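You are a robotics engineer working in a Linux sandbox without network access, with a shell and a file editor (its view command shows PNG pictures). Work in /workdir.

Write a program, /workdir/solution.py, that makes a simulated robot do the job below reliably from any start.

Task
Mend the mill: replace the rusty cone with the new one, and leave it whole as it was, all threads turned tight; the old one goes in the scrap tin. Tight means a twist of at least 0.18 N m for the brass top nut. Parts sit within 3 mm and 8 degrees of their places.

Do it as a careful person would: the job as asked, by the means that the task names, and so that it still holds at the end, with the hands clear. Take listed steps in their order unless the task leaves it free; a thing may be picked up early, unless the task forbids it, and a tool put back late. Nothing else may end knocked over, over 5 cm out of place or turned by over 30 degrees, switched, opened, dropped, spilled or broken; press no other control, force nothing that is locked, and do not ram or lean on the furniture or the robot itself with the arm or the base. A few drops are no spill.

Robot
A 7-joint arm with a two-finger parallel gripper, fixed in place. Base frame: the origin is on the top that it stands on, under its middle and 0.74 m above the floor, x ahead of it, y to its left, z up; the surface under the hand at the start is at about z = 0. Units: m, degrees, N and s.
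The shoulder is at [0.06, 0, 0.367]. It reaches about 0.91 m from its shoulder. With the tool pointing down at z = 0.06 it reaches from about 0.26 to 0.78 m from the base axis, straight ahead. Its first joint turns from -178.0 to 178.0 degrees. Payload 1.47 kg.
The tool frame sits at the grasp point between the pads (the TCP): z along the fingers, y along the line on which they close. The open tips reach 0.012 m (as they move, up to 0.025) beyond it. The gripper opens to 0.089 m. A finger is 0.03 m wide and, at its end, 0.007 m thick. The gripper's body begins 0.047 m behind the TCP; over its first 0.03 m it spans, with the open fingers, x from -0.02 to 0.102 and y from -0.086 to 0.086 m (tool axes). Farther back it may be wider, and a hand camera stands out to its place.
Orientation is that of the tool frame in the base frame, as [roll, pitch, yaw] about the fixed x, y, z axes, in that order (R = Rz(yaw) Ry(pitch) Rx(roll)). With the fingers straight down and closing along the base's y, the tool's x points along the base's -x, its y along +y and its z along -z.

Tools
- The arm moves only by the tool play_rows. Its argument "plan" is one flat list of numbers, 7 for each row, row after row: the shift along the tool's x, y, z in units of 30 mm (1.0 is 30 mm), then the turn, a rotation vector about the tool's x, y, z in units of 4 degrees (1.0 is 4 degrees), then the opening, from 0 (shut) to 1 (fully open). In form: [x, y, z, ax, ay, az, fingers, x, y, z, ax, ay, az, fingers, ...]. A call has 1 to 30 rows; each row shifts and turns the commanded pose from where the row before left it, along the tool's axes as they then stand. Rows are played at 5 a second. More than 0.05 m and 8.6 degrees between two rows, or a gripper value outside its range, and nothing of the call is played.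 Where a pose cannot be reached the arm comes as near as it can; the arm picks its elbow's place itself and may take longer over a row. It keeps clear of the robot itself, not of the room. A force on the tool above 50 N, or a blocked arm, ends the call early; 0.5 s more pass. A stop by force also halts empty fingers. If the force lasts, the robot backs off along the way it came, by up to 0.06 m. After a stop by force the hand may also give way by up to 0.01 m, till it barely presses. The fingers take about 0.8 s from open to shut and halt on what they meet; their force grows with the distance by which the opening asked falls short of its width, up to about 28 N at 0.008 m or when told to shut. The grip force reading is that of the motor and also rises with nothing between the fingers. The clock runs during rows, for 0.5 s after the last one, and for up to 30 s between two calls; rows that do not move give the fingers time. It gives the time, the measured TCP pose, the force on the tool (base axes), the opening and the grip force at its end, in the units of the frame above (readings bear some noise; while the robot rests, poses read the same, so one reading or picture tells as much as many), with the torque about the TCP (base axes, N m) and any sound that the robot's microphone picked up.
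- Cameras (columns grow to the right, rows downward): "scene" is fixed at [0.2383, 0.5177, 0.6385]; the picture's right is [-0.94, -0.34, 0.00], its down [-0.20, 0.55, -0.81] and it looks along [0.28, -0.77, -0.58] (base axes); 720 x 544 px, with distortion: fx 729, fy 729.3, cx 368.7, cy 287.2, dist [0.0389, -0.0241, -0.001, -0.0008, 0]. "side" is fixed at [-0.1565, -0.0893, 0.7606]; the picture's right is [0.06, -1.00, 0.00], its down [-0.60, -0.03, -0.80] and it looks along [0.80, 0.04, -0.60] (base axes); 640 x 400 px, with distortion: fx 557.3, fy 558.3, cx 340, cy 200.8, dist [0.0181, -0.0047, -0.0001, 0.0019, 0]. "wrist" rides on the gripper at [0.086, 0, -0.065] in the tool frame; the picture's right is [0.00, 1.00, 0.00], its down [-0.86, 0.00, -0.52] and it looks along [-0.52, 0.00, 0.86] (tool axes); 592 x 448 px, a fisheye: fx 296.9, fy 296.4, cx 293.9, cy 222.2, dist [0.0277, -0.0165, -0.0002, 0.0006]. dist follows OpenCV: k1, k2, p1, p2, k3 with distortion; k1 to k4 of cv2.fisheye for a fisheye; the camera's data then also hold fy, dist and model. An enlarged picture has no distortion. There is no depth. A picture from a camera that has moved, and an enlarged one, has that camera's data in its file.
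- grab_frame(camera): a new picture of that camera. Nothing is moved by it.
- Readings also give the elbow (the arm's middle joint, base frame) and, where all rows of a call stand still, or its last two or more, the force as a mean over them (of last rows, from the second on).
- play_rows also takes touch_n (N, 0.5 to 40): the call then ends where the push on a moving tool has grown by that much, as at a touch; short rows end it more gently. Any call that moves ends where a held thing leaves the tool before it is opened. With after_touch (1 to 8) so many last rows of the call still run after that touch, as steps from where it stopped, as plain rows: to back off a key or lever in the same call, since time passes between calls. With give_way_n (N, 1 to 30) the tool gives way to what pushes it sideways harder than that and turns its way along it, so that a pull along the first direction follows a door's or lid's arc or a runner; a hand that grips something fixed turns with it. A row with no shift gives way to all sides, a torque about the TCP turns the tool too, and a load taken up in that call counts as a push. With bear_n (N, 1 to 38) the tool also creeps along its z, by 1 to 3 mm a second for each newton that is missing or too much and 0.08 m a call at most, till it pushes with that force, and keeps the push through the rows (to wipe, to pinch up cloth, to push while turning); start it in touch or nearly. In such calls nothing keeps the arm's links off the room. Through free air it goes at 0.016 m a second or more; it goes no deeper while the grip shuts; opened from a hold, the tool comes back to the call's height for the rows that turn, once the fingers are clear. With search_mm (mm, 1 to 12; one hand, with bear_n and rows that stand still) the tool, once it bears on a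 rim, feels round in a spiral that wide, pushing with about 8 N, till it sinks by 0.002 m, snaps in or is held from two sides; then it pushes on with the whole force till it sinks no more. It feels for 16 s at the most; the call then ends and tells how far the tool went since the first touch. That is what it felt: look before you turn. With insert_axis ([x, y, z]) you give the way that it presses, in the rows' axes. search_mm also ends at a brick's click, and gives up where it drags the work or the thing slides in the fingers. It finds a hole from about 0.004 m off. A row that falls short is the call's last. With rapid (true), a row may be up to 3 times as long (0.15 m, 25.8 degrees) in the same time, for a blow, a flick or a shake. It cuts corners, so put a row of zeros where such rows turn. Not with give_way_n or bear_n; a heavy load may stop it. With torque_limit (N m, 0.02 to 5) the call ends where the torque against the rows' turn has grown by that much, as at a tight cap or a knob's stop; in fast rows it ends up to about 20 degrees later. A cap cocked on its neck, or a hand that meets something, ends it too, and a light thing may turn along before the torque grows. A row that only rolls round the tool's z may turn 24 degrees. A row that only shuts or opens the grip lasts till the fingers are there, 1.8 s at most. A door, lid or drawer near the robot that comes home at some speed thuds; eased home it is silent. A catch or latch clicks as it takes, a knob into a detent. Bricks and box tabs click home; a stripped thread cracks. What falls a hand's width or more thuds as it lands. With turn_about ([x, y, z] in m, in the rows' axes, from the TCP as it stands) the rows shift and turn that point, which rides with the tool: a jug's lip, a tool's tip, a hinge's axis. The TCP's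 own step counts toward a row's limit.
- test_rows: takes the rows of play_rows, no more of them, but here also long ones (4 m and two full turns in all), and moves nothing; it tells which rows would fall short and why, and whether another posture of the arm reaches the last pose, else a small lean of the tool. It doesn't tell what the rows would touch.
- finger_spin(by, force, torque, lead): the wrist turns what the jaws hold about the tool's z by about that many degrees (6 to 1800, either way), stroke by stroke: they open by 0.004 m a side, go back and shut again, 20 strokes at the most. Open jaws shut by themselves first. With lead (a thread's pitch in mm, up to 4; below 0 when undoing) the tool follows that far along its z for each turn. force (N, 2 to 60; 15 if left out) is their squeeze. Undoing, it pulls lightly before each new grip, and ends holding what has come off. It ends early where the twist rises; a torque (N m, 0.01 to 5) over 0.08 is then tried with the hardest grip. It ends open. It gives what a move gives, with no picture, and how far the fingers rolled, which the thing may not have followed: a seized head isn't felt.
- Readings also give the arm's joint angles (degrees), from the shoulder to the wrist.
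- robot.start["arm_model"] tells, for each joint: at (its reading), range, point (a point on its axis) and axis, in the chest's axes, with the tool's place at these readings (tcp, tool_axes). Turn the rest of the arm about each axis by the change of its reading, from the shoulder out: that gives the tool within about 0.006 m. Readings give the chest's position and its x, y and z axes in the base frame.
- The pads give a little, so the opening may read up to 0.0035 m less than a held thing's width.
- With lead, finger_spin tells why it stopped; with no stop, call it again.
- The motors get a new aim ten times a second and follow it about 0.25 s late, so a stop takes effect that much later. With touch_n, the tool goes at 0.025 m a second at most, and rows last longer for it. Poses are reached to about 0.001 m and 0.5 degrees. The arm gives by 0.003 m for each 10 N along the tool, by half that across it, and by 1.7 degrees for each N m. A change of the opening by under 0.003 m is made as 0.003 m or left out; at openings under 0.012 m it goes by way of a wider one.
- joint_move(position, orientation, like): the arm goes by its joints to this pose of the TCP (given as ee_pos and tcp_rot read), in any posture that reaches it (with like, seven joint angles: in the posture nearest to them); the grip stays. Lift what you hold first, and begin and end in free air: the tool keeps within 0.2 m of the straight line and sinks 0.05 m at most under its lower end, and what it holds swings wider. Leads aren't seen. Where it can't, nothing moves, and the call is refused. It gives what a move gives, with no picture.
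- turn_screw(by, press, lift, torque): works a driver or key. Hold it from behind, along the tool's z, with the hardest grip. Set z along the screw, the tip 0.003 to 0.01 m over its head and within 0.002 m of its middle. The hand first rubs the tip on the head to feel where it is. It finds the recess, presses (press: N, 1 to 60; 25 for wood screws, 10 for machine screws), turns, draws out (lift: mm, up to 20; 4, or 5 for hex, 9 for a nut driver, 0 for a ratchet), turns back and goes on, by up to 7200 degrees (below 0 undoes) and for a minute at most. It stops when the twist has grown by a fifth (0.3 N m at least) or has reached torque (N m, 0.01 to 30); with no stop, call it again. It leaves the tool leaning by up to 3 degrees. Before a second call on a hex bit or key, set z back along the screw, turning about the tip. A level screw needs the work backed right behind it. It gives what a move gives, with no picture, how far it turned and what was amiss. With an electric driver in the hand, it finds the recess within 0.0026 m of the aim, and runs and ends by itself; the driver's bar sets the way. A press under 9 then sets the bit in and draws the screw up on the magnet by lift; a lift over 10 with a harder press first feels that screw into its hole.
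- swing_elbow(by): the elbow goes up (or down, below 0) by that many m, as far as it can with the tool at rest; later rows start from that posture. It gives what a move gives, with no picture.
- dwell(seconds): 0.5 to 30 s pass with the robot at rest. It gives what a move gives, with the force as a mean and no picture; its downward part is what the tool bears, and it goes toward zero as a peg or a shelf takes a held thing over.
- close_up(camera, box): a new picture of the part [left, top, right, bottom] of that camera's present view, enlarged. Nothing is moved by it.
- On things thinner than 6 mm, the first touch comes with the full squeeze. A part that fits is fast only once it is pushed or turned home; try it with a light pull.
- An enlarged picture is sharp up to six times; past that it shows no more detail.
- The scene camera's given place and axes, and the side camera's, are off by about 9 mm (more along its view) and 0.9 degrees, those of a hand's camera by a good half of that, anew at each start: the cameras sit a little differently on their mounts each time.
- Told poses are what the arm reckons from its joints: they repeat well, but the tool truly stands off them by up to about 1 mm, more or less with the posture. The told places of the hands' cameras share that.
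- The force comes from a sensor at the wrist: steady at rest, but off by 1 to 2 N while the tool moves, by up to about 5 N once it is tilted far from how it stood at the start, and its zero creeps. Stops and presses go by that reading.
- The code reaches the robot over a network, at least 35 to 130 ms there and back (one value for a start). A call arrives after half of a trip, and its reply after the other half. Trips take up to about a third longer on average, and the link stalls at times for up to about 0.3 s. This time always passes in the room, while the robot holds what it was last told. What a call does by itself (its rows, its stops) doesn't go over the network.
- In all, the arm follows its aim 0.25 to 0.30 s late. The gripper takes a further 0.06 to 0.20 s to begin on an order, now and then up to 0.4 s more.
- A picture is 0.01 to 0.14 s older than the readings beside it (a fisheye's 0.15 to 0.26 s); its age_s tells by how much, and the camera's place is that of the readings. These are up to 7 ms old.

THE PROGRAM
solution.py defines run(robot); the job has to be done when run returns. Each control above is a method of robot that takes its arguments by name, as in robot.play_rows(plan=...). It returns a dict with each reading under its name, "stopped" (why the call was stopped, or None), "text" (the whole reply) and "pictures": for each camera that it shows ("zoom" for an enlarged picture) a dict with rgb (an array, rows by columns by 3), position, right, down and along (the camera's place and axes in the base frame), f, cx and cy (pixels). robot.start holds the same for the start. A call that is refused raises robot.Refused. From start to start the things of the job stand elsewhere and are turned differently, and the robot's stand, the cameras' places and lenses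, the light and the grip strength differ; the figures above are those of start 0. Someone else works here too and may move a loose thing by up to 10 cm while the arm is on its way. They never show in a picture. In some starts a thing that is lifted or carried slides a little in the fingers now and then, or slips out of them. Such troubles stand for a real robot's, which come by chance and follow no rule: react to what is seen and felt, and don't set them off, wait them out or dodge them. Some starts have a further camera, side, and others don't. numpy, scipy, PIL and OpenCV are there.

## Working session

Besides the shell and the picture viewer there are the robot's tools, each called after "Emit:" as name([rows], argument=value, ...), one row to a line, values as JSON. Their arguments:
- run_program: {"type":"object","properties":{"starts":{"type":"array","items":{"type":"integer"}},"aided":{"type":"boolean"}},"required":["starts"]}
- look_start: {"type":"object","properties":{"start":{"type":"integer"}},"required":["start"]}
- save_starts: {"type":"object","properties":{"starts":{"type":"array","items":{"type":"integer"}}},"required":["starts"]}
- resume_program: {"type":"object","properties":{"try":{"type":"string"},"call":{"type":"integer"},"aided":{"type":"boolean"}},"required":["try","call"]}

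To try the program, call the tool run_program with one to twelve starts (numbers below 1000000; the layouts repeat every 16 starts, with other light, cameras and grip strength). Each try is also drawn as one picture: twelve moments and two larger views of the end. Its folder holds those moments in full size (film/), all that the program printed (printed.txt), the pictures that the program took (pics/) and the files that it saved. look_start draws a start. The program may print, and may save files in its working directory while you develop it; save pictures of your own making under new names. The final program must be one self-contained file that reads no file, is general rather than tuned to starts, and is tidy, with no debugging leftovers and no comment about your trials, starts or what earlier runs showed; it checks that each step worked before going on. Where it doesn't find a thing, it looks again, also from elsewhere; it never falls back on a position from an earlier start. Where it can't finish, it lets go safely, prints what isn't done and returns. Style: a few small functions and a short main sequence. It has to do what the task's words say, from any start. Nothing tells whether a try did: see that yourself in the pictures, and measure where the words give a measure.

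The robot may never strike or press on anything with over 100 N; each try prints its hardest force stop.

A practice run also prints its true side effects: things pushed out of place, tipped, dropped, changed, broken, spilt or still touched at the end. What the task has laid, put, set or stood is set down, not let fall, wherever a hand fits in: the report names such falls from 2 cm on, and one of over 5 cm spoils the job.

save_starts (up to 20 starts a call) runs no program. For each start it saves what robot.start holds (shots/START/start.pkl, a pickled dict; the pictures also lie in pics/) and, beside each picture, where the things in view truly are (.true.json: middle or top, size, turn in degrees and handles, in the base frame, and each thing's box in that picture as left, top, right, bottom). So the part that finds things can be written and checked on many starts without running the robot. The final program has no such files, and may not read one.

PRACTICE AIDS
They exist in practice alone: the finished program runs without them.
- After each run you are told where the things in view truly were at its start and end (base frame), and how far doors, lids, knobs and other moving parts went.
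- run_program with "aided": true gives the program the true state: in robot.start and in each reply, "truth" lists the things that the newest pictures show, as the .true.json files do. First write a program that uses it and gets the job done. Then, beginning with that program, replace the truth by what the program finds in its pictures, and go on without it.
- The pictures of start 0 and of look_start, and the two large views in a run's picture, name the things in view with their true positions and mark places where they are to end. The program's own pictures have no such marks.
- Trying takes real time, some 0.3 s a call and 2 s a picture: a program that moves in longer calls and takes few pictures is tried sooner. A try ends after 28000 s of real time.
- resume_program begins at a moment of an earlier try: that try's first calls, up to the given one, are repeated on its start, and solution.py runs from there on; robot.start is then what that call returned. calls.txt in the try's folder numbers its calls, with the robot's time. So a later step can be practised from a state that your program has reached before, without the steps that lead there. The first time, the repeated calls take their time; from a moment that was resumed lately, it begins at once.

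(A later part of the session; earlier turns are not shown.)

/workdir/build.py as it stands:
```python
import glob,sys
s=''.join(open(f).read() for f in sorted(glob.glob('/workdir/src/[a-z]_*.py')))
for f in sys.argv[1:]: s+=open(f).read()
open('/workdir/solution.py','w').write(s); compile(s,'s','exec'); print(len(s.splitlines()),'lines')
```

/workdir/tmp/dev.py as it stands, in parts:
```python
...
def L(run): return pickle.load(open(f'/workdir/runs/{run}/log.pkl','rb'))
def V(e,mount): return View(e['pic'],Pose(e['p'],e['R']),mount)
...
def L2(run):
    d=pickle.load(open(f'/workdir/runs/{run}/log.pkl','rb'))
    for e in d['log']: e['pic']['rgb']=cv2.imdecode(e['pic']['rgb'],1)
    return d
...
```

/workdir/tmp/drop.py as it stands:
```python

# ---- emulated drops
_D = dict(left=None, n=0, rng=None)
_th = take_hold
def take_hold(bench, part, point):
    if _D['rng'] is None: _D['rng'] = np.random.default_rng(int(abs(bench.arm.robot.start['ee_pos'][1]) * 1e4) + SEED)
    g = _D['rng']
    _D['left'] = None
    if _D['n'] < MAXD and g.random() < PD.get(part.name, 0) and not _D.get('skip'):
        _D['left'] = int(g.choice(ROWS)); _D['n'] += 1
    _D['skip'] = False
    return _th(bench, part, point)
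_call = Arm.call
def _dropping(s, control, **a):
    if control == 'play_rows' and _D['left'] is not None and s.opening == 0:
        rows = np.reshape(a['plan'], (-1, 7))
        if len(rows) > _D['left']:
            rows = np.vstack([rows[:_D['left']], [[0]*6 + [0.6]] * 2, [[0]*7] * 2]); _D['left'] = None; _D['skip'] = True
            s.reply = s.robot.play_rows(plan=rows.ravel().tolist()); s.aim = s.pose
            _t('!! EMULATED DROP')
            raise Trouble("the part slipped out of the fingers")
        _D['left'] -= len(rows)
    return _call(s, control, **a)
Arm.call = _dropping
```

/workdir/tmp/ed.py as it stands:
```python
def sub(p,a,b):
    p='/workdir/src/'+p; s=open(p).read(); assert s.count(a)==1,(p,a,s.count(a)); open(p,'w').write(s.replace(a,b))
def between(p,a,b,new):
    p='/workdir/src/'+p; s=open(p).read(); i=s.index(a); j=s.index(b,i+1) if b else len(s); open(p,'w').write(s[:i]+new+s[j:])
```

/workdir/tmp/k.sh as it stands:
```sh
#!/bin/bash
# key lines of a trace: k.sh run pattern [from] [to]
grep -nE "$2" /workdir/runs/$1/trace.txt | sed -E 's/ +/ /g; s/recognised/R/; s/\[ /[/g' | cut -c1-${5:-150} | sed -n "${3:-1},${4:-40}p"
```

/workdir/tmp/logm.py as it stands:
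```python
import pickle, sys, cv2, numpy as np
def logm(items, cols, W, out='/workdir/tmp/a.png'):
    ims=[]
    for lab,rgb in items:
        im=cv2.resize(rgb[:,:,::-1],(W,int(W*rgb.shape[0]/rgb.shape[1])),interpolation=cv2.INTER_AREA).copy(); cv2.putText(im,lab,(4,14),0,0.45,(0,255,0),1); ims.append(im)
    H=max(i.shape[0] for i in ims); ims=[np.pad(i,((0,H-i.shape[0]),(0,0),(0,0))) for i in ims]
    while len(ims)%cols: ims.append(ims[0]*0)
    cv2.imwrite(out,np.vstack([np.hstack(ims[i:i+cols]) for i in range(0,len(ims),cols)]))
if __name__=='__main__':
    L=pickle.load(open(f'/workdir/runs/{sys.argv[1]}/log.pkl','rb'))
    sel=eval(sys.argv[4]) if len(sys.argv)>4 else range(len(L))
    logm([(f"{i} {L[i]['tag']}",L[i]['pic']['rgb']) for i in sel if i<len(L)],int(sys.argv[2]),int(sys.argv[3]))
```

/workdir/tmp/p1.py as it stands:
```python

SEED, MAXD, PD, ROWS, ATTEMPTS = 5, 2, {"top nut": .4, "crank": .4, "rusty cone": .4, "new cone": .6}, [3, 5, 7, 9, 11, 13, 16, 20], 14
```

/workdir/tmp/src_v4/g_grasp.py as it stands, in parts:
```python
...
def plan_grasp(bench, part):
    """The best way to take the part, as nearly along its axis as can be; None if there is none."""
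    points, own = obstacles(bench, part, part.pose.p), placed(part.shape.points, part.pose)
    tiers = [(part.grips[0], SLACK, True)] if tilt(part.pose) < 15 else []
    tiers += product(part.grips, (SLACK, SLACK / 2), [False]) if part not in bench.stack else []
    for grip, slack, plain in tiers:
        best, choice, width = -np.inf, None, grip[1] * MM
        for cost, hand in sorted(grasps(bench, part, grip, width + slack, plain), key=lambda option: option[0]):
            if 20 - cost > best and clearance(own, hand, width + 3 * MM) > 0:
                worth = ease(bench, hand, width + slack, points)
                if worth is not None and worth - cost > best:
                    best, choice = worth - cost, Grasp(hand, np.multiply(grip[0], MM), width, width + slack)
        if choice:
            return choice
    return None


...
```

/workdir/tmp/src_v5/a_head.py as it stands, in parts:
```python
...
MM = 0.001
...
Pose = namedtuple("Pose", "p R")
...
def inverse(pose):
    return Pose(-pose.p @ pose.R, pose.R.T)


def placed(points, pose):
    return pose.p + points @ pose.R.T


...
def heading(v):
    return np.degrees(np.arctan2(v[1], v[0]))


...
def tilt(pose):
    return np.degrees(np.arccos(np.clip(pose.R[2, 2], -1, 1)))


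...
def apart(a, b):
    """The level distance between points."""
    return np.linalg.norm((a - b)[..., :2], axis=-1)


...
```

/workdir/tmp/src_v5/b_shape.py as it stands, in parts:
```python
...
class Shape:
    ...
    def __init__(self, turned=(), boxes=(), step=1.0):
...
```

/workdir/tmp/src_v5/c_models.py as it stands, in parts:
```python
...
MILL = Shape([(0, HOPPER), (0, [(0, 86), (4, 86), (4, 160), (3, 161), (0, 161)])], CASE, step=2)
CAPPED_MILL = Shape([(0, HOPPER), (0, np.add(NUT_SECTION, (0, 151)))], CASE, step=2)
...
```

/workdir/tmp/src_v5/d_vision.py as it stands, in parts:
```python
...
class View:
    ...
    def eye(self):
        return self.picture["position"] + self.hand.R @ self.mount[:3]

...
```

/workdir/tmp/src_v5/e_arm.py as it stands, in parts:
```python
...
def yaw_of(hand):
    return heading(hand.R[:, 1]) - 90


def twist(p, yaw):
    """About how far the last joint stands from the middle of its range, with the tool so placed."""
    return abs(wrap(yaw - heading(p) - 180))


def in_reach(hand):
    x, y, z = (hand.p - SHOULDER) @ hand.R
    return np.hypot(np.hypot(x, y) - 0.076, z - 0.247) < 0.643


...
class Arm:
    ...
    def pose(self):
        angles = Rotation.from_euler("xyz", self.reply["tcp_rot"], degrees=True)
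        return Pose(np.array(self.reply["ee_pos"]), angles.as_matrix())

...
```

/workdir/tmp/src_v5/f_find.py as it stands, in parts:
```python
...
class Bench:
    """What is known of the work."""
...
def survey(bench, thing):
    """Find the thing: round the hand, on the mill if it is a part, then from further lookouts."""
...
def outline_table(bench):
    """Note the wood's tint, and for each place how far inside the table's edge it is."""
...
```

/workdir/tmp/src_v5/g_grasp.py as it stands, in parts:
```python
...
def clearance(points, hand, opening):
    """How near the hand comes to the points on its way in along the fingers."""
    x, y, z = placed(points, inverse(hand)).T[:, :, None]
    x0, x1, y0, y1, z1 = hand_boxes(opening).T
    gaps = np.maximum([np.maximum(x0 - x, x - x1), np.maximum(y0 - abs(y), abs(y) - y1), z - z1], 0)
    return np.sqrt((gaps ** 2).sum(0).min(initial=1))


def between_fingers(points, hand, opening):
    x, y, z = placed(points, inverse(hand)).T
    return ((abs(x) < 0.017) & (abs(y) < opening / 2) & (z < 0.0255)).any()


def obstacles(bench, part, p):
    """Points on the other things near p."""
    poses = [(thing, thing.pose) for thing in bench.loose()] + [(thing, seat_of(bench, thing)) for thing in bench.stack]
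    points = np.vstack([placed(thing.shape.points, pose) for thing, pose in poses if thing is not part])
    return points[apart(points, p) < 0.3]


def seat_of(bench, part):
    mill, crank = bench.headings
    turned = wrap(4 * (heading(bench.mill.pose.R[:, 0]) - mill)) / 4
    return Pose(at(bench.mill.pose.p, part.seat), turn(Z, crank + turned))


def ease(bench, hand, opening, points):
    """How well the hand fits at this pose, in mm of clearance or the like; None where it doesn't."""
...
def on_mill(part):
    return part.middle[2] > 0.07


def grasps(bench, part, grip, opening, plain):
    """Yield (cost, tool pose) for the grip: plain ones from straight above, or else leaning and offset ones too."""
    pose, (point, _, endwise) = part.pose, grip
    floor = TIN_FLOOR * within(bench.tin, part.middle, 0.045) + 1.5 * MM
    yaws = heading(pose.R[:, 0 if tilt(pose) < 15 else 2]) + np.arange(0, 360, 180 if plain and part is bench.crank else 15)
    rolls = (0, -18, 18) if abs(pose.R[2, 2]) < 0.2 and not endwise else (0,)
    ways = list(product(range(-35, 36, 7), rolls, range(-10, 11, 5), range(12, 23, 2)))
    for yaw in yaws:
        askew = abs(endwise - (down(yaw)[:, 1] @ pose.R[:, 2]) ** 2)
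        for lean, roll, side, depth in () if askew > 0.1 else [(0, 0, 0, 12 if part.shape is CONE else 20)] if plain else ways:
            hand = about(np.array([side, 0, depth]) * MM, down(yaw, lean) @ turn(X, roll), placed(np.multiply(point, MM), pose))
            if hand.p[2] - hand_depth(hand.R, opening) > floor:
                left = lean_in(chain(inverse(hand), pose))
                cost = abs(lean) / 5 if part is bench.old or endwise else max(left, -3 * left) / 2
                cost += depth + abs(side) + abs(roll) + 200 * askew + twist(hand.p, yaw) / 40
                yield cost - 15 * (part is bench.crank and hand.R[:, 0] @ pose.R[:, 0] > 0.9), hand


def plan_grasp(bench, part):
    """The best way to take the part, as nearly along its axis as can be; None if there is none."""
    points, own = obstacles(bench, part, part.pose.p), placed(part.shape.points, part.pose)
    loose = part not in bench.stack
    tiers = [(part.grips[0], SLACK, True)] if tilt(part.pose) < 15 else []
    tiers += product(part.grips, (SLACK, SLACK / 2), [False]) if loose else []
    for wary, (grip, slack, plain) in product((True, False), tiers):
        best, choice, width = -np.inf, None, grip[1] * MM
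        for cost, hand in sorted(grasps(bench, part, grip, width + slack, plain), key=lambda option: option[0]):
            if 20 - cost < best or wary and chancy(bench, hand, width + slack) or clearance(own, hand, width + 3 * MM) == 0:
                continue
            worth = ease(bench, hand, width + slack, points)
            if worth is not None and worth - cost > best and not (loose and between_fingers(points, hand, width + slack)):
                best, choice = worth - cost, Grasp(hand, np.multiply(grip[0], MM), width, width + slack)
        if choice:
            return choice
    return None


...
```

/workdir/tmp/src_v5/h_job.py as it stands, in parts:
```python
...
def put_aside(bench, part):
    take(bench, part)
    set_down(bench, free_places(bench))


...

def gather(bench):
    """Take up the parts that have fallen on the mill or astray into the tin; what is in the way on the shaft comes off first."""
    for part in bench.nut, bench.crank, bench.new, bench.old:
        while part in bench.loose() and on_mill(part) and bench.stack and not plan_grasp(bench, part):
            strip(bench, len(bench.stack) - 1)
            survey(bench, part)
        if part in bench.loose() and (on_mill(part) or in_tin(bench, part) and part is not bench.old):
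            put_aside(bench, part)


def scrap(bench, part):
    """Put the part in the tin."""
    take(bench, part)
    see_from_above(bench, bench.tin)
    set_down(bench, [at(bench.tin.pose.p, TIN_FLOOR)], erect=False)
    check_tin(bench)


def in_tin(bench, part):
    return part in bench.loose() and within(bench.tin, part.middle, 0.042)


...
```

View /workdir/runs/024_start55/film.png

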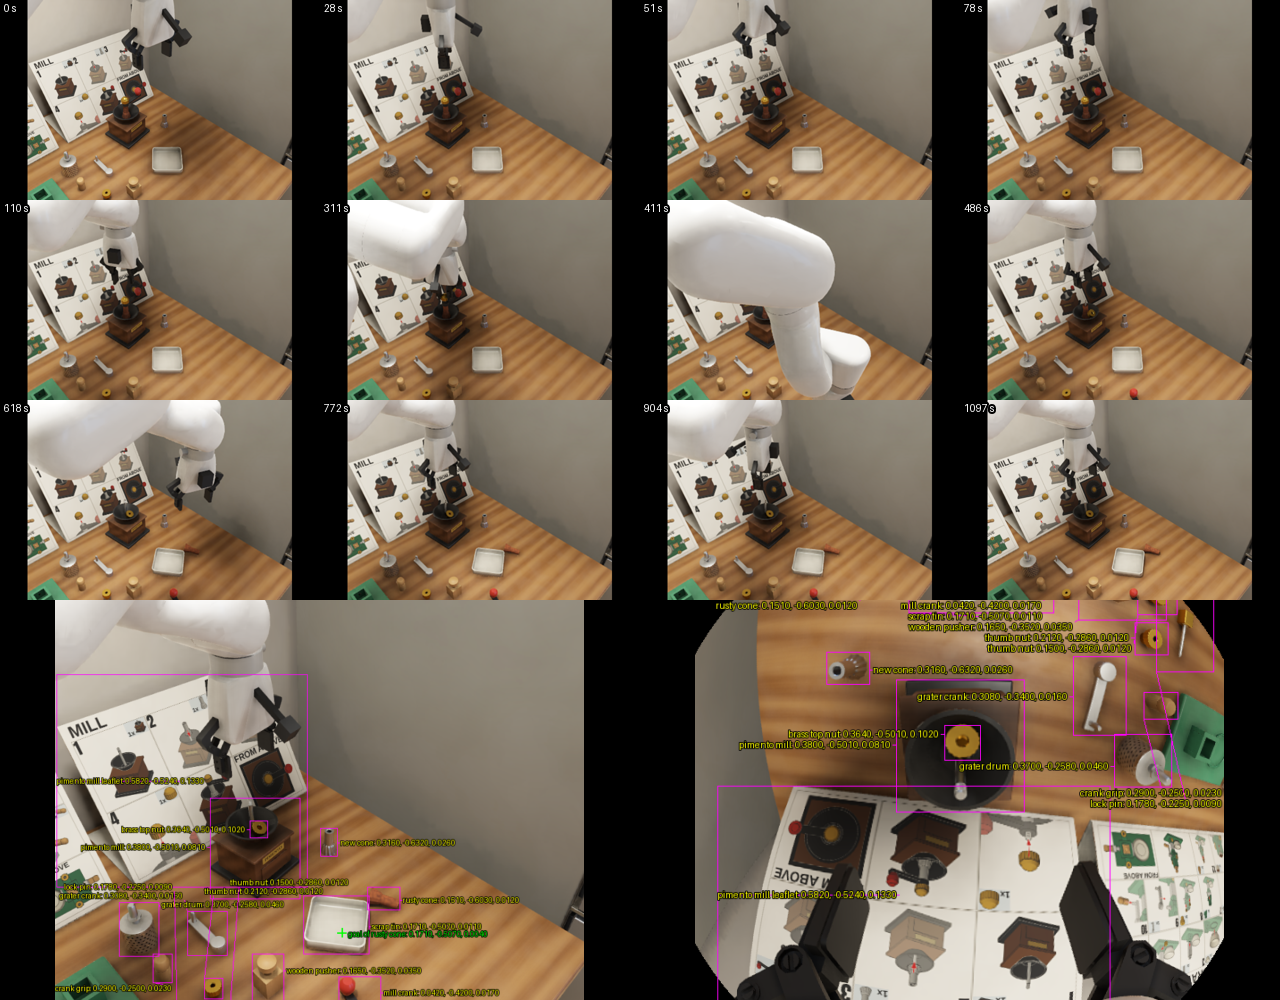

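```bash
cd /workdir && cat tmp/dev.py | head -60; cat tmp/t_drops.py | head -60
```

```text
import sys, pickle, glob, time, re, os
sys.path.insert(0,'/workdir/tmp')
from logm import logm
exec(compile(''.join(open(f).read() for f in sorted(glob.glob('/workdir/src/[a-z]_*.py'))),'src','exec'))
np.set_printoptions(precision=2, suppress=True, linewidth=160)
def L(run): return pickle.load(open(f'/workdir/runs/{run}/log.pkl','rb'))
def V(e,mount): return View(e['pic'],Pose(e['p'],e['R']),mount)
def tr(e,n):
    for t in e['truth']:
        if t['name']==n and 'centre' in t: return t
def overlay(view, items, k=2):
    im=cv2.resize(view.picture['rgb'],None,fx=k,fy=k,interpolation=cv2.INTER_CUBIC)
    im=(255*(im/255.)**0.75).astype(np.uint8)
    for sh,pose in items:
        p,_=sh.edges(pose,view.eye)
        for u,v in (view.pixels(p)+0.5)*k-0.5:
            if abs(u)<1e4 and abs(v)<1e4: cv2.circle(im,(int(u*8),int(v*8)),10,(0,255,0),-1,cv2.LINE_AA,3)
    return im
RUNS=['010_start0','010_start1','010_start2','010_start3']
def L2(run):
    d=pickle.load(open(f'/workdir/runs/{run}/log.pkl','rb'))
    for e in d['log']: e['pic']['rgb']=cv2.imdecode(e['pic']['rgb'],1)
    return d
def show(ims,cols=3,w=520,name='a'):
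    ims=[cv2.resize(i,(w,int(w*i.shape[0]/i.shape[1])),interpolation=cv2.INTER_AREA) for i in ims]
    h=max(i.shape[0] for i in ims); ims=[np.pad(i,((0,h-i.shape[0]),(0,0),(0,0))) for i in ims]
    while len(ims)%cols: ims.append(ims[0]*0)
    cv2.imwrite(f'/workdir/tmp/{name}.png',np.vstack([np.hstack(ims[i:i+cols]) for i in range(0,len(ims),cols)])[...,::-1])
import re,glob,pickle,numpy as np,os
N={'crank':'mill crank','top nut':'brass top nut','rusty cone':'rusty cone','new cone':'new cone'}
rows=[]
for run in sorted(glob.glob('/workdir/runs/01[7-9]*')+glob.glob('/workdir/runs/02*')):
    L=open(run+'/trace.txt').read().split('\n'); part=None; p=None; mill=None
    for i,l in enumerate(L):
        m=re.match(r'\s+plan_grasp (crank|top nut|rusty cone|new cone)',l)
        if m: part=m[1]
        m=re.search(r'recognised mill True.*?\] \[\s*(\S+)\s+(\S+)',l)
        if m: mill=np.array([float(m[1]),float(m[2])])
        m=re.match(r'\d+ \d+s \w+ .*?\[\s*([-\d.]+)\s+([-\d.]+)\s+([-\d.]+)\s*\]',l)
        if m: p=np.array(m.groups(),float)
        if 'TROUBLE the part slipped' in l and part and mill is not None:
            real='EMULATED' not in L[i-1]; end='lost'
            for k in L[i+1:]:
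                m=re.search(r'(recognised|see_on_shaft) '+part+r' (True|like).*?\[\s*([-\d.]+)\s+([-\d.]+)\s+([-\d.]+)\s*\] y\S+ t\S+ err \[\s*([-\d.]+)\s+([-\d.]+)\s+([-\d.]+)\s*\] y\S+ t(\d+)',k)
                if m:
                    q=np.array(m.groups()[2:5],float)-np.array(m.groups()[5:8],float); end=f'moved {np.linalg.norm(q[:2]-p[:2]):4.0f} z{q[2]:4.0f} t{m[9]}'; break
            rows.append(f"{part:10s} z{p[2]:3.0f} mill{np.linalg.norm(p[:2]-mill):4.0f} {'R' if real else 'e'} {end} {os.path.basename(run)[1:]}")
print('\n'.join(sorted(rows)))
```

```bash
cd /workdir && cat > tmp/t_state.py <<'E'
exec(open('/workdir/tmp/dev.py').read())
class FakeArm: pass
def restore(run, call):
    d=L2(run); st=d['states']; k=max(c for c in st if c<=call); s=st[k]
    b=Bench.__new__(Bench)
    A=globals()['Arm']; globals()['Arm']=lambda r: FakeArm(); Bench.__init__(b,None); globals()['Arm']=A
    by={t.name:t for t in b.things}
    for n,p in s['poses'].items(): by[n].pose=p and Pose(*p)
    b.stack=[by[n] for n in s['stack']]; b.headings=s['headings']; b.room=d['room']; b.held=None
    b.mill.shape=CAPPED_MILL if b.nut in b.stack else MILL
    fr=[V(e,d['mount']) for e in d['log'][1:12] if e['pic'].get('model')=='fisheye']
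    b.frames=fr; outline_table(b)
    return b,d,k
E
cat > tmp/t1.py <<'E'
exec(open('/workdir/tmp/t_state.py').read())
bf=between_fingers
for run,name in (('024_start55','nut'),('024_start62','new')):
    d=L(run)
    for k in sorted(d['states'])[8:]:
        b,_,k=restore(run,k); part=getattr(b,name)
        if not part.pose or part in b.stack or not (on_mill(part) or in_tin(b,part)): continue
        out=[]
        for f in (bf, lambda *a: False):
            between_fingers=f
            g=plan_grasp(b,part)
            out.append(g and f"y{yaw_of(g.hand):.0f} l{-np.degrees(np.arcsin(g.hand.R[2,0])):.0f} w{g.width*1000:.0f} {placed(placed(g.point,part.pose),inverse(g.hand))*1000}")
        print(run,k,[t.name for t in b.stack],part.middle*1000,round(tilt(part.pose)),out,flush=True)
        if k>(190 if name=='nut' else 260): break
E
timeout 550 python3 tmp/t1.py; tmp/k.sh 024_start55 'recognised top nut' 1 14 170
```

```text
024_start55 79 ['rusty cone'] [ 360.11 -504.06  106.98] 135 [None, 'y-169 l-35 w26 [-10.   0.  20.]']
024_start55 88 ['rusty cone'] [ 360.11 -504.06  106.98] 135 [None, 'y-169 l7 w26 [-10.  -0.  18.]']
024_start55 109 ['rusty cone'] [ 360.32 -503.99  107.47] 135 [None, 'y-170 l7 w26 [-10.   0.  18.]']
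024_start55 123 [] [ 360.32 -503.99  107.47] 135 [None, 'y-170 l7 w26 [-10.   0.  18.]']
024_start55 124 [] [ 360.32 -503.99  107.47] 135 [None, 'y-170 l7 w26 [-10.   0.  18.]']
024_start55 127 [] [ 360.32 -503.99  107.47] 135 [None, 'y-170 l7 w26 [-10.   0.  18.]']
024_start62 177 [] [ 218.56 -512.5    16.1 ] 97 [None, None]
024_start62 213 [] [ 218.49 -512.52   16.14] 97 [None, None]
024_start62 244 [] [ 218.56 -512.38   16.13] 97 [None, None]
024_start62 310 [] [ 218.55 -512.36   16.07] 97 [None, None]
88: R top nut True like 0.58 tint [19 65] [360.1 -504.1 107. ] y-158.8 t135.4 err [1.1 0.9 -0. ] y116 t135
89: R top nut True like 0.59 tint [19 64] [360.1 -504.1 107. ] y-158.8 t135.3 err [1.1 0.9 -0. ] y116 t135
90: R top nut False like 0.56 tint [14 43] [354.1 -506.9 113.4] y-142.8 t42.0 err [-4.9 -1.9 6.4] y116 t135
91: R top nut False like 0.58 tint [16 43] [354.3 -507.2 113.8] y-170.9 t42.5 err [-4.7 -2.2 6.8] y116 t135
92: R top nut False like 0.53 tint [16 45] [354.3 -506.8 113.8] y-157.5 t45.8 err [-4.7 -1.8 6.8] y116 t135
93: R top nut False like 0.41 tint [19 64] [356.3 -503.1 112.9] y119.9 t56.6 err [-2.7 1.9 5.9] y116 t135
94: R top nut False like 0.49 tint [17 45] [354.3 -506.7 111.9] y-176.2 t41.0 err [-4.7 -1.7 4.9] y116 t135
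95: R top nut True like 0.42 tint [20 64] [356.4 -503.8 113.4] y127.2 t47.6 err [-2.6 1.2 6.4] y116 t135
96: R top nut True like 0.58 tint [19 65] [360.1 -504. 107. ] y-132.5 t135.5 err [1.1 1. -0. ] y116 t135
141: R top nut True like 0.72 tint [26 79] [149.5 -285.5 10.6] y-179.8 t175.7 err [-209.5 219.5 -96.4] y116 t135
155: R top nut True like 0.63 tint [24 66] [360.3 -504. 107.5] y-165.3 t134.7 err [1.3 1. 0.5] y116 t135
156: R top nut True like 0.59 tint [18 61] [354.5 -506.8 114.2] y-142.1 t45.5 err [-4.5 -1.8 7.2] y116 t135
157: R top nut True like 0.57 tint [18 59] [354.3 -507.1 113.8] y-175.4 t43.0 err [-4.7 -2.1 6.8] y116 t135
158: R top nut True like 0.63 tint [24 66] [360.3 -504. 107.5] y-165.2 t134.9 err [1.3 1. 0.5] y116 t135
```

```bash
cd /workdir && cat > tmp/e1.py <<'E'
exec(open('/workdir/tmp/ed.py').read())
G,H='/workdir/src/g_grasp.py','/workdir/src/h_job.py'
sub(G,'''def between_fingers(points, hand, opening):
    x, y, z = placed(points, inverse(hand)).T
    return ((abs(x) < 0.017) & (abs(y) < opening / 2) & (z < 0.0255)).any()


''','')
sub(G,'''    points, own = obstacles(bench, part, part.pose.p), placed(part.shape.points, part.pose)
    loose = part not in bench.stack
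''','''    points = obstacles(bench, part, part.pose.p)
    near = np.vstack([placed(part.shape.points, part.pose), points[apart(points, part.middle) < part.shape.radius + 0.03]])
''')
sub(G,"[False]) if loose else []","[False]) if part not in bench.stack else []")
sub(G,"clearance(own, hand, width + 3 * MM) == 0","clearance(near, hand, width + 3 * MM) == 0")
sub(G," and not (loose and between_fingers(points, hand, width + slack)):",":")
E
cat tmp/ed.py; python3 tmp/e1.py; cat > tmp/t1.py <<'E'
exec(open('/workdir/tmp/t_state.py').read())
def gs(g,part): return g and f"y{yaw_of(g.hand):.0f} l{-np.degrees(np.arcsin(g.hand.R[2,0])):.0f} r{np.degrees(np.arcsin(g.hand.R[2,1])):.0f} w{g.width*1000:.0f} {placed(placed(g.point,part.pose),inverse(g.hand))*1000}"
for run,k,name in (('024_start55',79,'nut'),('024_start55',109,'nut'),('024_start55',123,'nut'),('024_start55',150,'nut'),('024_start62',177,'new')):
    b,_,k=restore(run,k); part=getattr(b,name)
    if part.pose: print(run,k,[t.name for t in b.stack],part.middle*1000,round(tilt(part.pose)),gs(plan_grasp(b,part),part),flush=True)
print('old',gs(plan_grasp(b,b.old),b.old)); b.old.pose=None
print('without old',gs(plan_grasp(b,part),part))
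b,_,k=restore('024_start62',30)
print(k,b.stack)
for p in b.nut,b.crank,b.old:
    p.pose=seat_of(b,p); print(p.name,gs(plan_grasp(b,p),p)); b.stack.remove(p); p.pose=None
E
timeout 550 python3 tmp/t1.py 2>&1 | cut -c1-200; tmp/k.sh 023_start59 'plan_grasp top nut|TROUBLE' 1 30
```

```text
def sub(p,a,b):
    p='/workdir/src/'+p; s=open(p).read(); assert s.count(a)==1,(p,a,s.count(a)); open(p,'w').write(s.replace(a,b))
def between(p,a,b,new):
    p='/workdir/src/'+p; s=open(p).read(); i=s.index(a); j=s.index(b,i+1) if b else len(s); open(p,'w').write(s[:i]+new+s[j:])
024_start55 79 ['rusty cone'] [ 360.11 -504.06  106.98] 135 None
024_start55 109 ['rusty cone'] [ 360.32 -503.99  107.47] 135 None
024_start55 123 [] [ 360.32 -503.99  107.47] 135 None
024_start62 177 [] [ 218.56 -512.5    16.1 ] 97 None
old y-246 l-0 r0 w18 [ 0.  0. 12.]
without old y5 l14 r0 w18 [-10.   0.  22.]
29 [Thing(name='rusty cone', shape=<__main__.Shape object at 0x7fcc95166990>, mark=(0, 0, 25, 4), tint=(0.55, 0.33), period=1, grips=[((0, 0, 40), 18, False), ((0, 0, 26), 52, True)], rests=[(array([0
top nut y-226 l-0 r0 w26 [ 0.  0. 20.]
crank y-256 l-0 r0 w24 [ 0.  0. 20.]
rusty cone y-226 l-0 r0 w18 [ 0.  0. 12.]
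57: plan_grasp top nut t0 y-240 l-0 pt[0. 0. 7.] w26 at[0. 0. 20.]
72:!! TROUBLE the part slipped out of the fingers
157:!! TROUBLE the part slipped out of the fingers
351: plan_grasp top nut t148 y62 l21 pt[0. 0. 7.] w26 at[10. 0. 14.]
355: plan_grasp top nut t148 y50 l7 pt[0. 0. 7.] w26 at[-0. 0. 14.]
366:!! TROUBLE the hand met something on its way
376:!! TROUBLE the hand met something on its way
386:!! TROUBLE the hand met something on its way
411: plan_grasp top nut t178 y83 l35 pt[0. 0. 7.] w26 at[-0. 0. 20.]
427: plan_grasp top nut t177 y82 l35 pt[0. 0. 7.] w26 at[0. 0. 20.]
458: plan_grasp top nut t92 y-167 l35 pt[0. 0. 7.] w26 at[0. 0. 22.]
463: plan_grasp top nut t92 y-169 l35 pt[0. 0. 7.] w26 at[0. 0. 22.]
468:!! TROUBLE the fingers met something on their way to the top nut
491: plan_grasp top nut t90 y-168 l-7 pt[0. 0. 7.] w26 at[10. 0. 22.]
495: plan_grasp top nut t90 y-168 l-14 pt[0. 0. 7.] w26 at[10. 0. 20.]
500: plan_grasp top nut t90 y-166 l-14 pt[0. 0. 7.] w26 at[10. 0. 20.]
530: plan_grasp top nut t0 y86 l-0 pt[0. 0. 7.] w26 at[0. 0. 20.]
534: plan_grasp top nut t0 y86 l-0 pt[0. 0. 7.] w26 at[0. 0. 20.]
538: plan_grasp top nut t0 y-266 l-0 pt[0. 0. 7.] w26 at[0. 0. 20.]
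621:!! TROUBLE the rusty cone is not in the tin
639: plan_grasp top nut t0 y-240 l-0 pt[0. 0. 7.] w26 at[0. 0. 20.]
653:!! TROUBLE the part slipped out of the fingers
750:!! TROUBLE the part slipped out of the fingers
785:!! TROUBLE the part slipped out of the fingers
936: plan_grasp top nut t0 y-255 l-0 pt[0. 0. 7.] w26 at[0. 0. 20.]
940: plan_grasp top nut t0 y-248 l-0 pt[0. 0. 7.] w26 at[0. 0. 20.]
944: plan_grasp top nut t0 y-256 l-0 pt[0. 0. 7.] w26 at[0. 0. 20.]Traceback (most recent call last):
  File "/workdir/tmp/e1.py", line 3, in <module>
    sub(G,'''def between_fingers(points, hand, opening):
    ~~~^^^^^^^^^^^^^^^^^^^^^^^^^^^^^^^^^^^^^^^^^^^^^^^^^
        x, y, z = placed(points, inverse(hand)).T
        ^^^^^^^^^^^^^^^^^^^^^^^^^^^^^^^^^^^^^^^^^
    ...<2 lines>...
    
    
    ''','')
    ^^^^^^^
  File "<string>", line 2, in sub
FileNotFoundError: [Errno 2] No such file or directory: '/workdir/src//workdir/src/g_grasp.py'
```

```bash
cd /workdir && sed -i "s#'/workdir/src/g_grasp.py','/workdir/src/h_job.py'#'g_grasp.py','h_job.py'#" tmp/e1.py && python3 tmp/e1.py && timeout 550 python3 tmp/t1.py 2>&1 | cut -c1-130; sed -n '484,512p' runs/023_start59/trace.txt | sed -E 's/ +/ /g' | cut -c1-170
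```

```text
024_start55 79 ['rusty cone'] [ 360.11 -504.06  106.98] 135 y-169 l-35 r0 w26 [-10.   0.  20.]
024_start55 109 ['rusty cone'] [ 360.32 -503.99  107.47] 135 y-170 l7 r0 w26 [-10.   0.  18.]
024_start55 123 [] [ 360.32 -503.99  107.47] 135 y-170 l7 r0 w26 [-10.   0.  18.]
024_start62 177 [] [ 218.56 -512.5    16.1 ] 97 None
old y-246 l-0 r0 w18 [ 0.  0. 12.]
without old y5 l14 r0 w18 [-10.   0.  22.]
29 [Thing(name='rusty cone', shape=<__main__.Shape object at 0x7f61f9262990>, mark=(0, 0, 25, 4), tint=(0.55, 0.33), period=1, gri
top nut y-226 l-0 r0 w26 [ 0.  0. 20.]
crank y-256 l-0 r0 w24 [ 0.  0. 20.]
rusty cone None
349 pic 109 close_up
 recognised top nut True like 0.70 tint [26 83] [ -42.4 -420.2 13. ] y-168.3 t90.4 err [-0.4 -0.2 -0. ] y102 t90
== gather cpu166 mb316
== put_on new cone cpu166 mb316
== put_on crank cpu166 mb316
== put_on top nut cpu166 mb316
== fetch top nut cpu166 mb316
 plan_grasp top nut t90 y-168 l-7 pt[0. 0. 7.] w26 at[10. 0. 22.]
350 1216s play_r [ -43. -419.6 250.3] y-168 l-0 F [-0.8 -0.7 0.3] w42.0 j [-14 -27 -85 130 -33 57 -91] 
351 pic 110 close_up
 recognised top nut True like 0.75 tint [27 82] [ -42.2 -421.1 13. ] y-167.7 t90.4 err [-0.2 -1.1 -0. ] y102 t90
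 plan_grasp top nut t90 y-168 l-14 pt[0. 0. 7.] w26 at[10. 0. 20.]
352 1218s play_r [ -71.6 -426.6 249.3] y-168 l-14 F [-0.7 -0.4 0.2] w42.0 j [ -8 -38 -96 120 -27 65 -101] 
353 1226s play_r touch_n=8 [ -71.5 -426.9 78.2] y-168 l-14 F [-0.5 -0.3 0.4] w42.0 j [ 10 -50 -122 123 -44 45 -95] 
354 pic 111 close_up
 recognised top nut True like 0.74 tint [27 84] [ -42.2 -421.2 13. ] y-165.9 t90.4 err [-0.2 -1.2 -0. ] y102 t90
 plan_grasp top nut t90 y-166 l-14 pt[0. 0. 7.] w26 at[10. 0. 20.]
355 1227s play_r touch_n=8 [ -70.8 -428.1 78.5] y-166 l-14 F [-0.7 -0.4 0.4] w42.0 j [ 11 -50 -122 123 -45 46 -96] 
356 1230s play_r touch_n=6 [ -58.7 -425.3 30. ] y-166 l-14 F [-0.4 -0.6 0.6] w42.0 j [ 16 -55 -129 122 -50 41 -93] 
357 1231s play_r [ -58.7 -425.3 30. ] y-166 l-14 F [-0.2 -0.9 0.7] w26.9 j [ 16 -55 -129 122 -50 41 -93] 
358 1233s play_r touch_n=12 [ -66.2 -427.1 59. ] y-166 l-14 F [-0.4 -0.4 -0.4] w26.9 j [ 12 -52 -125 122 -47 44 -95] 
== set_down cpu166 mb316
359 1240s play_r [ 24.4 -409.3 249.7] y35 l-0 F [-0.4 -0.5 0. ] w26.9 j [-39 -10 -56 136 -10 49 58] 
360 1242s play_r [ 44.5 -403.5 249.8] y-1 l0 F [-0.7 -0.4 -0.3] w26.9 j [-43 -10 -48 138 -10 49 96] 
361 pic 112 close_up
 see_held top nut True like 0.81 [ 2.1 0.1 18.5] lean 104.6 err [ 1.2 -0.4 -0.4] y-101 t105
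362 1246s play_r [ 20.5 -403.4 250.8] y-1 l-60 F [-0.2 0. -0.3] w26.9 j [-37 14 -32 130 -50 74 140] 
363 1254s play_r touch_n=8 [ 21.6 -403.6 55.3] y-1 l-60 F [-0.7 0.2 -0.5] w26.9 j [-43 46 -28 123 -44 52 153] 
364 1255s play_r touch_n=3 [ 21.5 -403.4 47. ] y-1 l-60 F [-0.2 0.3 1.1] w26.9 j [-43 48 -27 123 -44 51 153] stopped in row 1: the force on the tool changed by as much as
```

```bash
cd /workdir && sed -n '408,440p' runs/023_start59/trace.txt | sed -E 's/ +/ /g' | cut -c1-150
```

```text
== put_on crank cpu110 mb316
== put_on top nut cpu110 mb316
== fetch top nut cpu110 mb316
 plan_grasp top nut t178 y83 l35 pt[0. 0. 7.] w26 at[-0. 0. 20.]
292 996s play_r [ -46.2 -408.6 249.2] y83 l-0 F [-0.2 -0.3 0.4] w42.5 j [-54 -5 -50 134 -5 49 -4] 
293 pic 91 close_up
 recognised top nut False like 0.84 tint [ 0 13] [ -46.1 -408. 10.6] y-171.6 t178.3 err [-1.1 -0. -0.4] y163 t179
== survey top nut cpu110 mb316
294 1001s play_r [ -25. -420.1 359.2] y-33 l0 F [ 0.2 -0.3 0.3] w42.5 j [-64 -11 -35 121 -7 68 117] 
295 pic 92 grab_frame
296 1006s play_r [ -24.9 -420.1 359.2] y87 l0 F [ 0. -0.1 0.6] w42.5 j [-50 -14 -48 121 -10 69 0] 
297 pic 93 grab_frame
298 1011s play_r [ -25.1 -420.6 359.3] y-153 l-0 F [-0.1 -0.6 0.5] w42.5 j [ -29 -23 -64 120 -21 72 -111] 
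299 pic 94 grab_frame
300 1034s play_r [ -24.7 -420.5 248.6] y32 l0 F [-0.3 -0.4 0.5] w42.5 j [-51 -3 -50 133 -2 49 48] 
301 pic 95 close_up
302 1038s play_r [ -24.6 -420.5 248.9] y-218 l-0 F [-0.3 -0.4 0.3] w42.5 j [-47 -3 -54 133 -3 49 -61] 
303 pic 96 close_up
 recognised top nut True like 0.80 tint [19 78] [ -46.5 -408.2 10.6] y179.8 t177.5 err [-1.5 -0.2 -0.4] y163 t179
 plan_grasp top nut t177 y82 l35 pt[0. 0. 7.] w26 at[ 0. 0. 20.]
304 1044s play_r [ -51.8 -448.2 248.2] y83 l35 F [-0.2 -0.4 0.3] w42.5 j [-70 41 -46 85 18 100 -21] 
305 1052s play_r touch_n=8 [ -51.6 -448.7 70. ] y82 l35 F [-0.4 -0.3 0.6] w42.5 j [-73 58 -39 88 27 82 -23] 
306 1055s play_r touch_n=6 [ -47.4 -419.5 28.7] y82 l35 F [-0.5 -0.2 0.4] w42.5 j [-72 59 -38 95 29 74 -25] 
307 1056s play_r touch_n=6 [ -48.3 -420.1 30.8] y82 l35 F [-0.6 -0.5 0. ] w42.5 j [-71 59 -38 95 29 75 -24] 
308 1057s play_r [ -48.4 -420.1 30.9] y82 l35 F [-1.1 -0.4 0.1] w26.9 j [-71 59 -38 95 29 75 -24] 
309 1059s play_r touch_n=12 [ -50.5 -436.4 55.3] y82 l35 F [-0.1 -0.2 -0.5] w26.9 j [-72 58 -38 92 27 79 -23] 
== set_down cpu128 mb316
310 1065s play_r [ 44. -404.5 249.6] y-0 l0 F [-0.3 -0.2 -0.3] w26.9 j [-44 -9 -48 137 -9 49 95] 
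311 pic 97 close_up
 see_held top nut True like 0.73 [-4.6 0.1 14. ] lean 143.1 err [-0.7 0.5 2.1] y82 t145
312 1068s play_r [ 16. -405.6 249.8] y-0 l-60 F [-0.4 0.1 -0.1] w26.9 j [-38 14 -32 130 -50 74 140] 
313 1077s play_r touch_n=8 [ 15.4 -404. 55.3] y-0 l-60 F [-0.6 0.1 0.2] w26.9 j [-43 47 -28 124 -45 52 153] 
314 1078s play_r touch_n=3 [ 15.3 -404. 46.7] y-0 l-60 F [0.2 0.8 1.7] w26.9 j [-43 48 -28 123 -45 51 153] stopped in row 1: the force on the tool cha
```

```bash
cd /workdir && sed -n '345,392p' runs/023_start59/trace.txt | sed -E 's/ +/ /g; s/ j \[.*\]//' | cut -c1-130
```

```text
250 847s play_r [ 128.4 -554.9 249.7] y33 l0 F [ 0. -0.3 0.4] w38.4 
251 pic 80 close_up
 recognised scrap tin True like 0.90 tint [4 6] [ 128.7 -555. 21.8] y59.5 t0.0 err [-0.3 0. 10.8] y-30 t0
252 848s play_r touch_n=8 [ 126.8 -556.1 249.6] y33 l0 F [ 0.3 -0.3 0.3] w38.4 
253 pic 81 close_up
 recognised rusty cone True like 0.91 tint [47 29] [ 126.1 -555.2 30. ] y-54.2 t0.0 err [-0.9 -0.2 0. ] y166 t0
 plan_grasp top nut t148 y62 l21 pt[0. 0. 7.] w26 at[10. 0. 14.]
254 852s play_r [ 165.4 -617.2 249.9] y62 l-0 F [ 0. -0.4 0.6] w42.5 
255 pic 82 close_up
 recognised top nut True like 0.78 tint [34 83] [ 166.3 -617.3 10.9] y71.4 t147.8 err [-0.7 -0.3 -0.1] y126 t146
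 plan_grasp top nut t148 y50 l7 pt[0. 0. 7.] w26 at[-0. 0. 14.]
256 861s play_r touch_n=8 [ 161.6 -622.1 77.4] y50 l7 F [ 0. -0.4 0.3] w42.5 
257 864s play_r touch_n=6 [ 165.3 -617.6 29.1] y50 l7 F [-0.1 -0.1 2.9] w42.5 
258 870s play_r [ 165.6 -619.1 30.3] y50 l7 F [-0.3 -0.1 5.2] w28.8 
259 872s play_r touch_n=12 [ 163.1 -620.6 57.2] y50 l7 F [ 0. -0.6 -1.8] w28.8 
== set_down cpu91 mb316
260 876s play_r [ 43.9 -403.8 248.9] y-1 l-0 F [ 0. -0.3 -2. ] w28.8 
261 pic 83 close_up
 see_held top nut True like 0.47 [-6.1 0.1 9.3] lean 141.3 err [-1.7 2.1 2.4] y76 t139
262 879s play_r [ 11. -404.4 249.8] y-1 l-60 F [ 0.2 -0.1 -1.1] w28.8 
263 887s play_r touch_n=8 [ 10. -404.2 87. ] y-1 l-60 F [ 0.3 -0.3 -0.6] w28.8 stopped in row 6: the force on the tool changed by 
!! TROUBLE the hand met something on its way
== back_off cpu91 mb316
264 889s dwell seconds=2 [ 9.9 -404.3 87.3] y-1 l-60 F [ 0.3 -0.2 -0.8] w28.8 
265 897s play_r touch_n=10 [ 10.8 -404.5 250.4] y-1 l-60 F [ 0.2 0.2 -1. ] w28.8 
== set_down cpu91 mb316
266 900s play_r [ 45. -404.1 250.5] y-1 l-0 F [ 0.3 -0.4 -0.9] w28.8 
267 pic 84 close_up
 see_held top nut True like 0.56 [-6.1 0. 9.5] lean 141.3 err [-1.7 1.9 1.8] y76 t139
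268 904s play_r [ 12.2 -404.8 251. ] y-1 l-60 F [ 0.3 0. -0.9] w28.8 
269 911s play_r touch_n=8 [ 11.2 -404. 86.6] y-1 l-60 F [ 0. -0.1 -1.1] w28.8 stopped in row 6: the force on the tool changed by a
!! TROUBLE the hand met something on its way
== back_off cpu91 mb316
270 914s dwell seconds=2 [ 11.3 -404.1 86.8] y-1 l-60 F [-0.1 -0.1 -1.1] w28.8 
271 921s play_r touch_n=10 [ 11.6 -403.7 249.6] y-1 l-60 F [-0.1 0.3 -1.3] w28.8 
== set_down cpu91 mb316
272 925s play_r [ 45. -404.2 249. ] y-0 l-0 F [ 0.3 -0.4 -0.9] w28.8 
273 pic 85 close_up
 see_held top nut True like 0.57 [-6.1 0. 9.3] lean 141.3 err [-1.6 1.7 2.5] y75 t139
274 928s play_r [ 12. -404. 249.6] y-0 l-60 F [ 0.6 0.1 -1.1] w28.8 
275 936s play_r touch_n=8 [ 10.6 -405.2 84.7] y-1 l-60 F [ 0.1 0.2 -1.1] w28.8 stopped in row 6: the force on the tool changed by 
!! TROUBLE the hand met something on its way
276 937s play_r touch_n=3 [ 11. -404.9 83.5] y-1 l-60 F [-0.1 -0.2 -0.6] w28.8 stopped in row 1: the force on the tool changed by 
277 938s play_r [ 11.7 -404.7 83.8] y-1 l-60 F [0. 0.1 0.4] w44.9 
278 939s play_r [ 54.7 -405.1 109.1] y-1 l-60 F [ 0.1 -0.2 0.7] w44.9 
== back_off cpu92 mb316
279 942s dwell seconds=2 [ 54.5 -405.1 109. ] y-1 l-60 F [ 0. -0.1 0.7] w44.9 
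280 948s play_r touch_n=10 [ 54.6 -405.2 250.7] y-1 l-60 F [ 0.3 -0.2 0.1] w44.9 
```

```bash
cd /workdir && cat > tmp/e2.py <<'E'
exec(open('/workdir/tmp/ed.py').read())
between('h_job.py','def gather(bench):','def scrap(','''def in_the_way(bench, part):
    """The other parts that may keep the fingers from one that has fallen, in the order in which they can be moved."""
    near = [other for other in bench.loose() if other.grips and 0 < apart(other.middle, part.middle) < 0.08]
    return (bench.stack[::-1] if on_mill(part) else []) + [other for other in near if plan_grasp(bench, other)]


def gather(bench):
    """Make room round the parts that have fallen, and take up those that lie on the mill or astray in the tin."""
    for part in bench.nut, bench.crank, bench.new, bench.old:
        if part in bench.loose() and (part.fell or on_mill(part)):
            for other in in_the_way(bench, part):
                if part in bench.loose() and not plan_grasp(bench, part):
                    put_aside(bench, other)
                    survey(bench, part)
        if part in bench.loose() and (on_mill(part) or in_tin(bench, part) and part is not bench.old):
            put_aside(bench, part)


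''')
E
python3 tmp/e2.py; cat > tmp/t1.py <<'E'
exec(open('/workdir/tmp/t_state.py').read())
def gs(g,part): return g and f"y{yaw_of(g.hand):.0f} l{-np.degrees(np.arcsin(g.hand.R[2,0])):.0f} r{np.degrees(np.arcsin(g.hand.R[2,1])):.0f} w{g.width*1000:.0f} {placed(placed(g.point,part.pose),inverse(g.hand))*1000}"
for run,k,name in (('023_start59',249,'nut'),('024_start62',177,'new')):
    b,_,k=restore(run,k); part=getattr(b,name)
    if part.pose: print(run,k,[t.name for t in b.stack],part.middle*1000,round(tilt(part.pose)),gs(plan_grasp(b,part),part),[t.name for t in in_the_way(b,part)],flush=True)
b,_,k=restore('024_start62',30)
for p in b.nut,b.crank,b.old:
    p.pose=seat_of(b,p); print(p.name,gs(plan_grasp(b,p),p)); b.stack.remove(p); p.pose=None; b.mill.shape=MILL
b.stack=[b.new,b.crank]; b.nut.pose=Pose(seat_of(b,b.nut).p+9*MM*Z,np.eye(3)); b.stack.append(b.nut); b.mill.shape=CAPPED_MILL; print('nut high',gs(plan_grasp(b,b.nut),b.nut))
b.nut.pose=seat_of(b,b.nut); b.crank.pose=seat_of(b,b.crank); print('nut',gs(plan_grasp(b,b.nut),b.nut))
E
timeout 550 python3 tmp/t1.py 2>&1 | cut -c1-200
```

```text
023_start59 249 ['new cone', 'crank'] [ 165.82 -616.88   10.86] 148 None ['rusty cone']
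024_start62 177 [] [ 218.56 -512.5    16.1 ] 97 None ['rusty cone']
top nut y-226 l-0 r0 w26 [ 0.  0. 20.]
crank y-256 l-0 r0 w24 [ 0.  0. 20.]
rusty cone y-226 l-0 r0 w18 [ 0.  0. 12.]
nut high y-225 l-0 r0 w26 [ 0.  0. 20.]
nut y-226 l-0 r0 w26 [ 0.  0. 20.]
```

```bash
cd /workdir && cat > tmp/e3.py <<'E'
exec(open('/workdir/tmp/ed.py').read())
G='g_grasp.py'
sub(G,"def grasps(bench, part, grip, opening, plain):","def grasps(bench, part, grip, opening, plain, skew):")
sub(G,"if askew > 0.1 else","if askew > skew else")
sub(G,"""        for cost, hand in sorted(grasps(bench, part, grip, width + slack, plain), key=lambda option: option[0]):
""","""        options = grasps(bench, part, grip, width + slack, plain, skew=0.1 if wary else 0.35)
        for cost, hand in sorted(options, key=lambda option: option[0]):
""")
E
python3 tmp/e3.py; time timeout 550 python3 tmp/t1.py 2>&1 | cut -c1-200
```

```text
023_start59 249 ['new cone', 'crank'] [ 165.82 -616.88   10.86] 148 None ['rusty cone']
024_start62 177 [] [ 218.56 -512.5    16.1 ] 97 None ['rusty cone']
top nut y-226 l-0 r0 w26 [ 0.  0. 20.]
crank y-256 l-0 r0 w24 [ 0.  0. 20.]
rusty cone y-226 l-0 r0 w18 [ 0.  0. 12.]
nut high y-225 l-0 r0 w26 [ 0.  0. 20.]
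nut y-226 l-0 r0 w26 [ 0.  0. 20.]
real	0m9.409s
user	0m9.309s
sys	0m0.347s
```

```bash
cd /workdir && cat > tmp/t2.py <<'E'
exec(open('/workdir/tmp/t_state.py').read())
from collections import Counter
b,_,k=restore('023_start59',249); part=b.nut
points=obstacles(b,part,part.pose.p); own=placed(part.shape.points,part.pose)
print(placed(part.middle,inverse(b.tin.pose))*1000, heading(b.tin.pose.R[:,0]), heading(part.pose.R[:,2]))
c=Counter()
for cost,hand in grasps(b,part,part.grips[0],0.042,False,0.35):
    why='own' if clearance(own,hand,0.029)==0 else 'closed' if clearance(points,hand,0.029)==0 else 'open' if clearance(points,hand,0.042)<MM else 'reach' if not in_reach(hand) else 'twist' if twist(hand.p,yaw_of(hand))>135 else 'ok' if ease(b,hand,0.042,points) is not None else 'back'
    c[round(yaw_of(hand)/15)*15,why]+=1
for k in sorted(c): print(k,c[k],end='; ')
E
python3 tmp/t2.py
```

```text
[-34.53 -63.32  10.86] 59.570510193505534 -118.03119627505471
(-270, 'closed') 183; (-255, 'own') 183; (-240, 'own') 183; (-225, 'own') 183; (-210, 'own') 183; (-195, 'own') 183; (-180, 'own') 183; (-165, 'own') 183; (-150, 'closed') 183; (-135, 'closed') 183; (-120, 'closed') 183; (-105, 'closed') 183; (-90, 'closed') 183; (-75, 'own') 183; (-60, 'own') 183; (-45, 'own') 183; (-30, 'own') 183; (-15, 'own') 183; (0, 'own') 183; (15, 'own') 183; (30, 'closed') 183; (45, 'closed') 183; (60, 'closed') 183; (75, 'closed') 183; 
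```

```bash
cd /workdir && sed -i 's/clearance(near, hand, width + 3 \* MM) == 0/clearance(near, hand, width + 4 * MM) == 0/' src/g_grasp.py && time timeout 550 python3 tmp/t1.py 2>&1 | cut -c1-200; sed -n '/^def plan_grasp/,/^def reach_for/p' src/g_grasp.py
```

```text
023_start59 249 ['new cone', 'crank'] [ 165.82 -616.88   10.86] 148 y-238 l14 r0 w26 [-10.  -0.  18.] ['rusty cone']
024_start62 177 [] [ 218.56 -512.5    16.1 ] 97 None ['rusty cone']
top nut y-226 l-0 r0 w26 [ 0.  0. 20.]
crank y-256 l-0 r0 w24 [ 0.  0. 20.]
rusty cone y-226 l-0 r0 w18 [ 0.  0. 12.]
nut high y-225 l-0 r0 w26 [ 0.  0. 20.]
nut y-226 l-0 r0 w26 [ 0.  0. 20.]
def plan_grasp(bench, part):
    """The best way to take the part, as nearly along its axis as can be; None if there is none."""
    points = obstacles(bench, part, part.pose.p)
    near = np.vstack([placed(part.shape.points, part.pose), points[apart(points, part.middle) < part.shape.radius + 0.03]])
    tiers = [(part.grips[0], SLACK, True)] if tilt(part.pose) < 15 else []
    tiers += product(part.grips, (SLACK, SLACK / 2), [False]) if part not in bench.stack else []
    for wary, (grip, slack, plain) in product((True, False), tiers):
        best, choice, width = -np.inf, None, grip[1] * MM
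        options = grasps(bench, part, grip, width + slack, plain, skew=0.1 if wary else 0.35)
        for cost, hand in sorted(options, key=lambda option: option[0]):
            if 20 - cost < best or wary and chancy(bench, hand, width + slack) or clearance(near, hand, width + 4 * MM) == 0:
                continue
            worth = ease(bench, hand, width + slack, points)
            if worth is not None and worth - cost > best:
                best, choice = worth - cost, Grasp(hand, np.multiply(grip[0], MM), width, width + slack)
        if choice:
            return choice
    return None


def reach_for(bench, part):
real	0m8.421s
user	0m8.382s
sys	0m0.286s
```

```bash
cd /workdir && python3 build.py tmp/foot.py tmp/drop.py tmp/p1.py
```

```text
1347 lines
```

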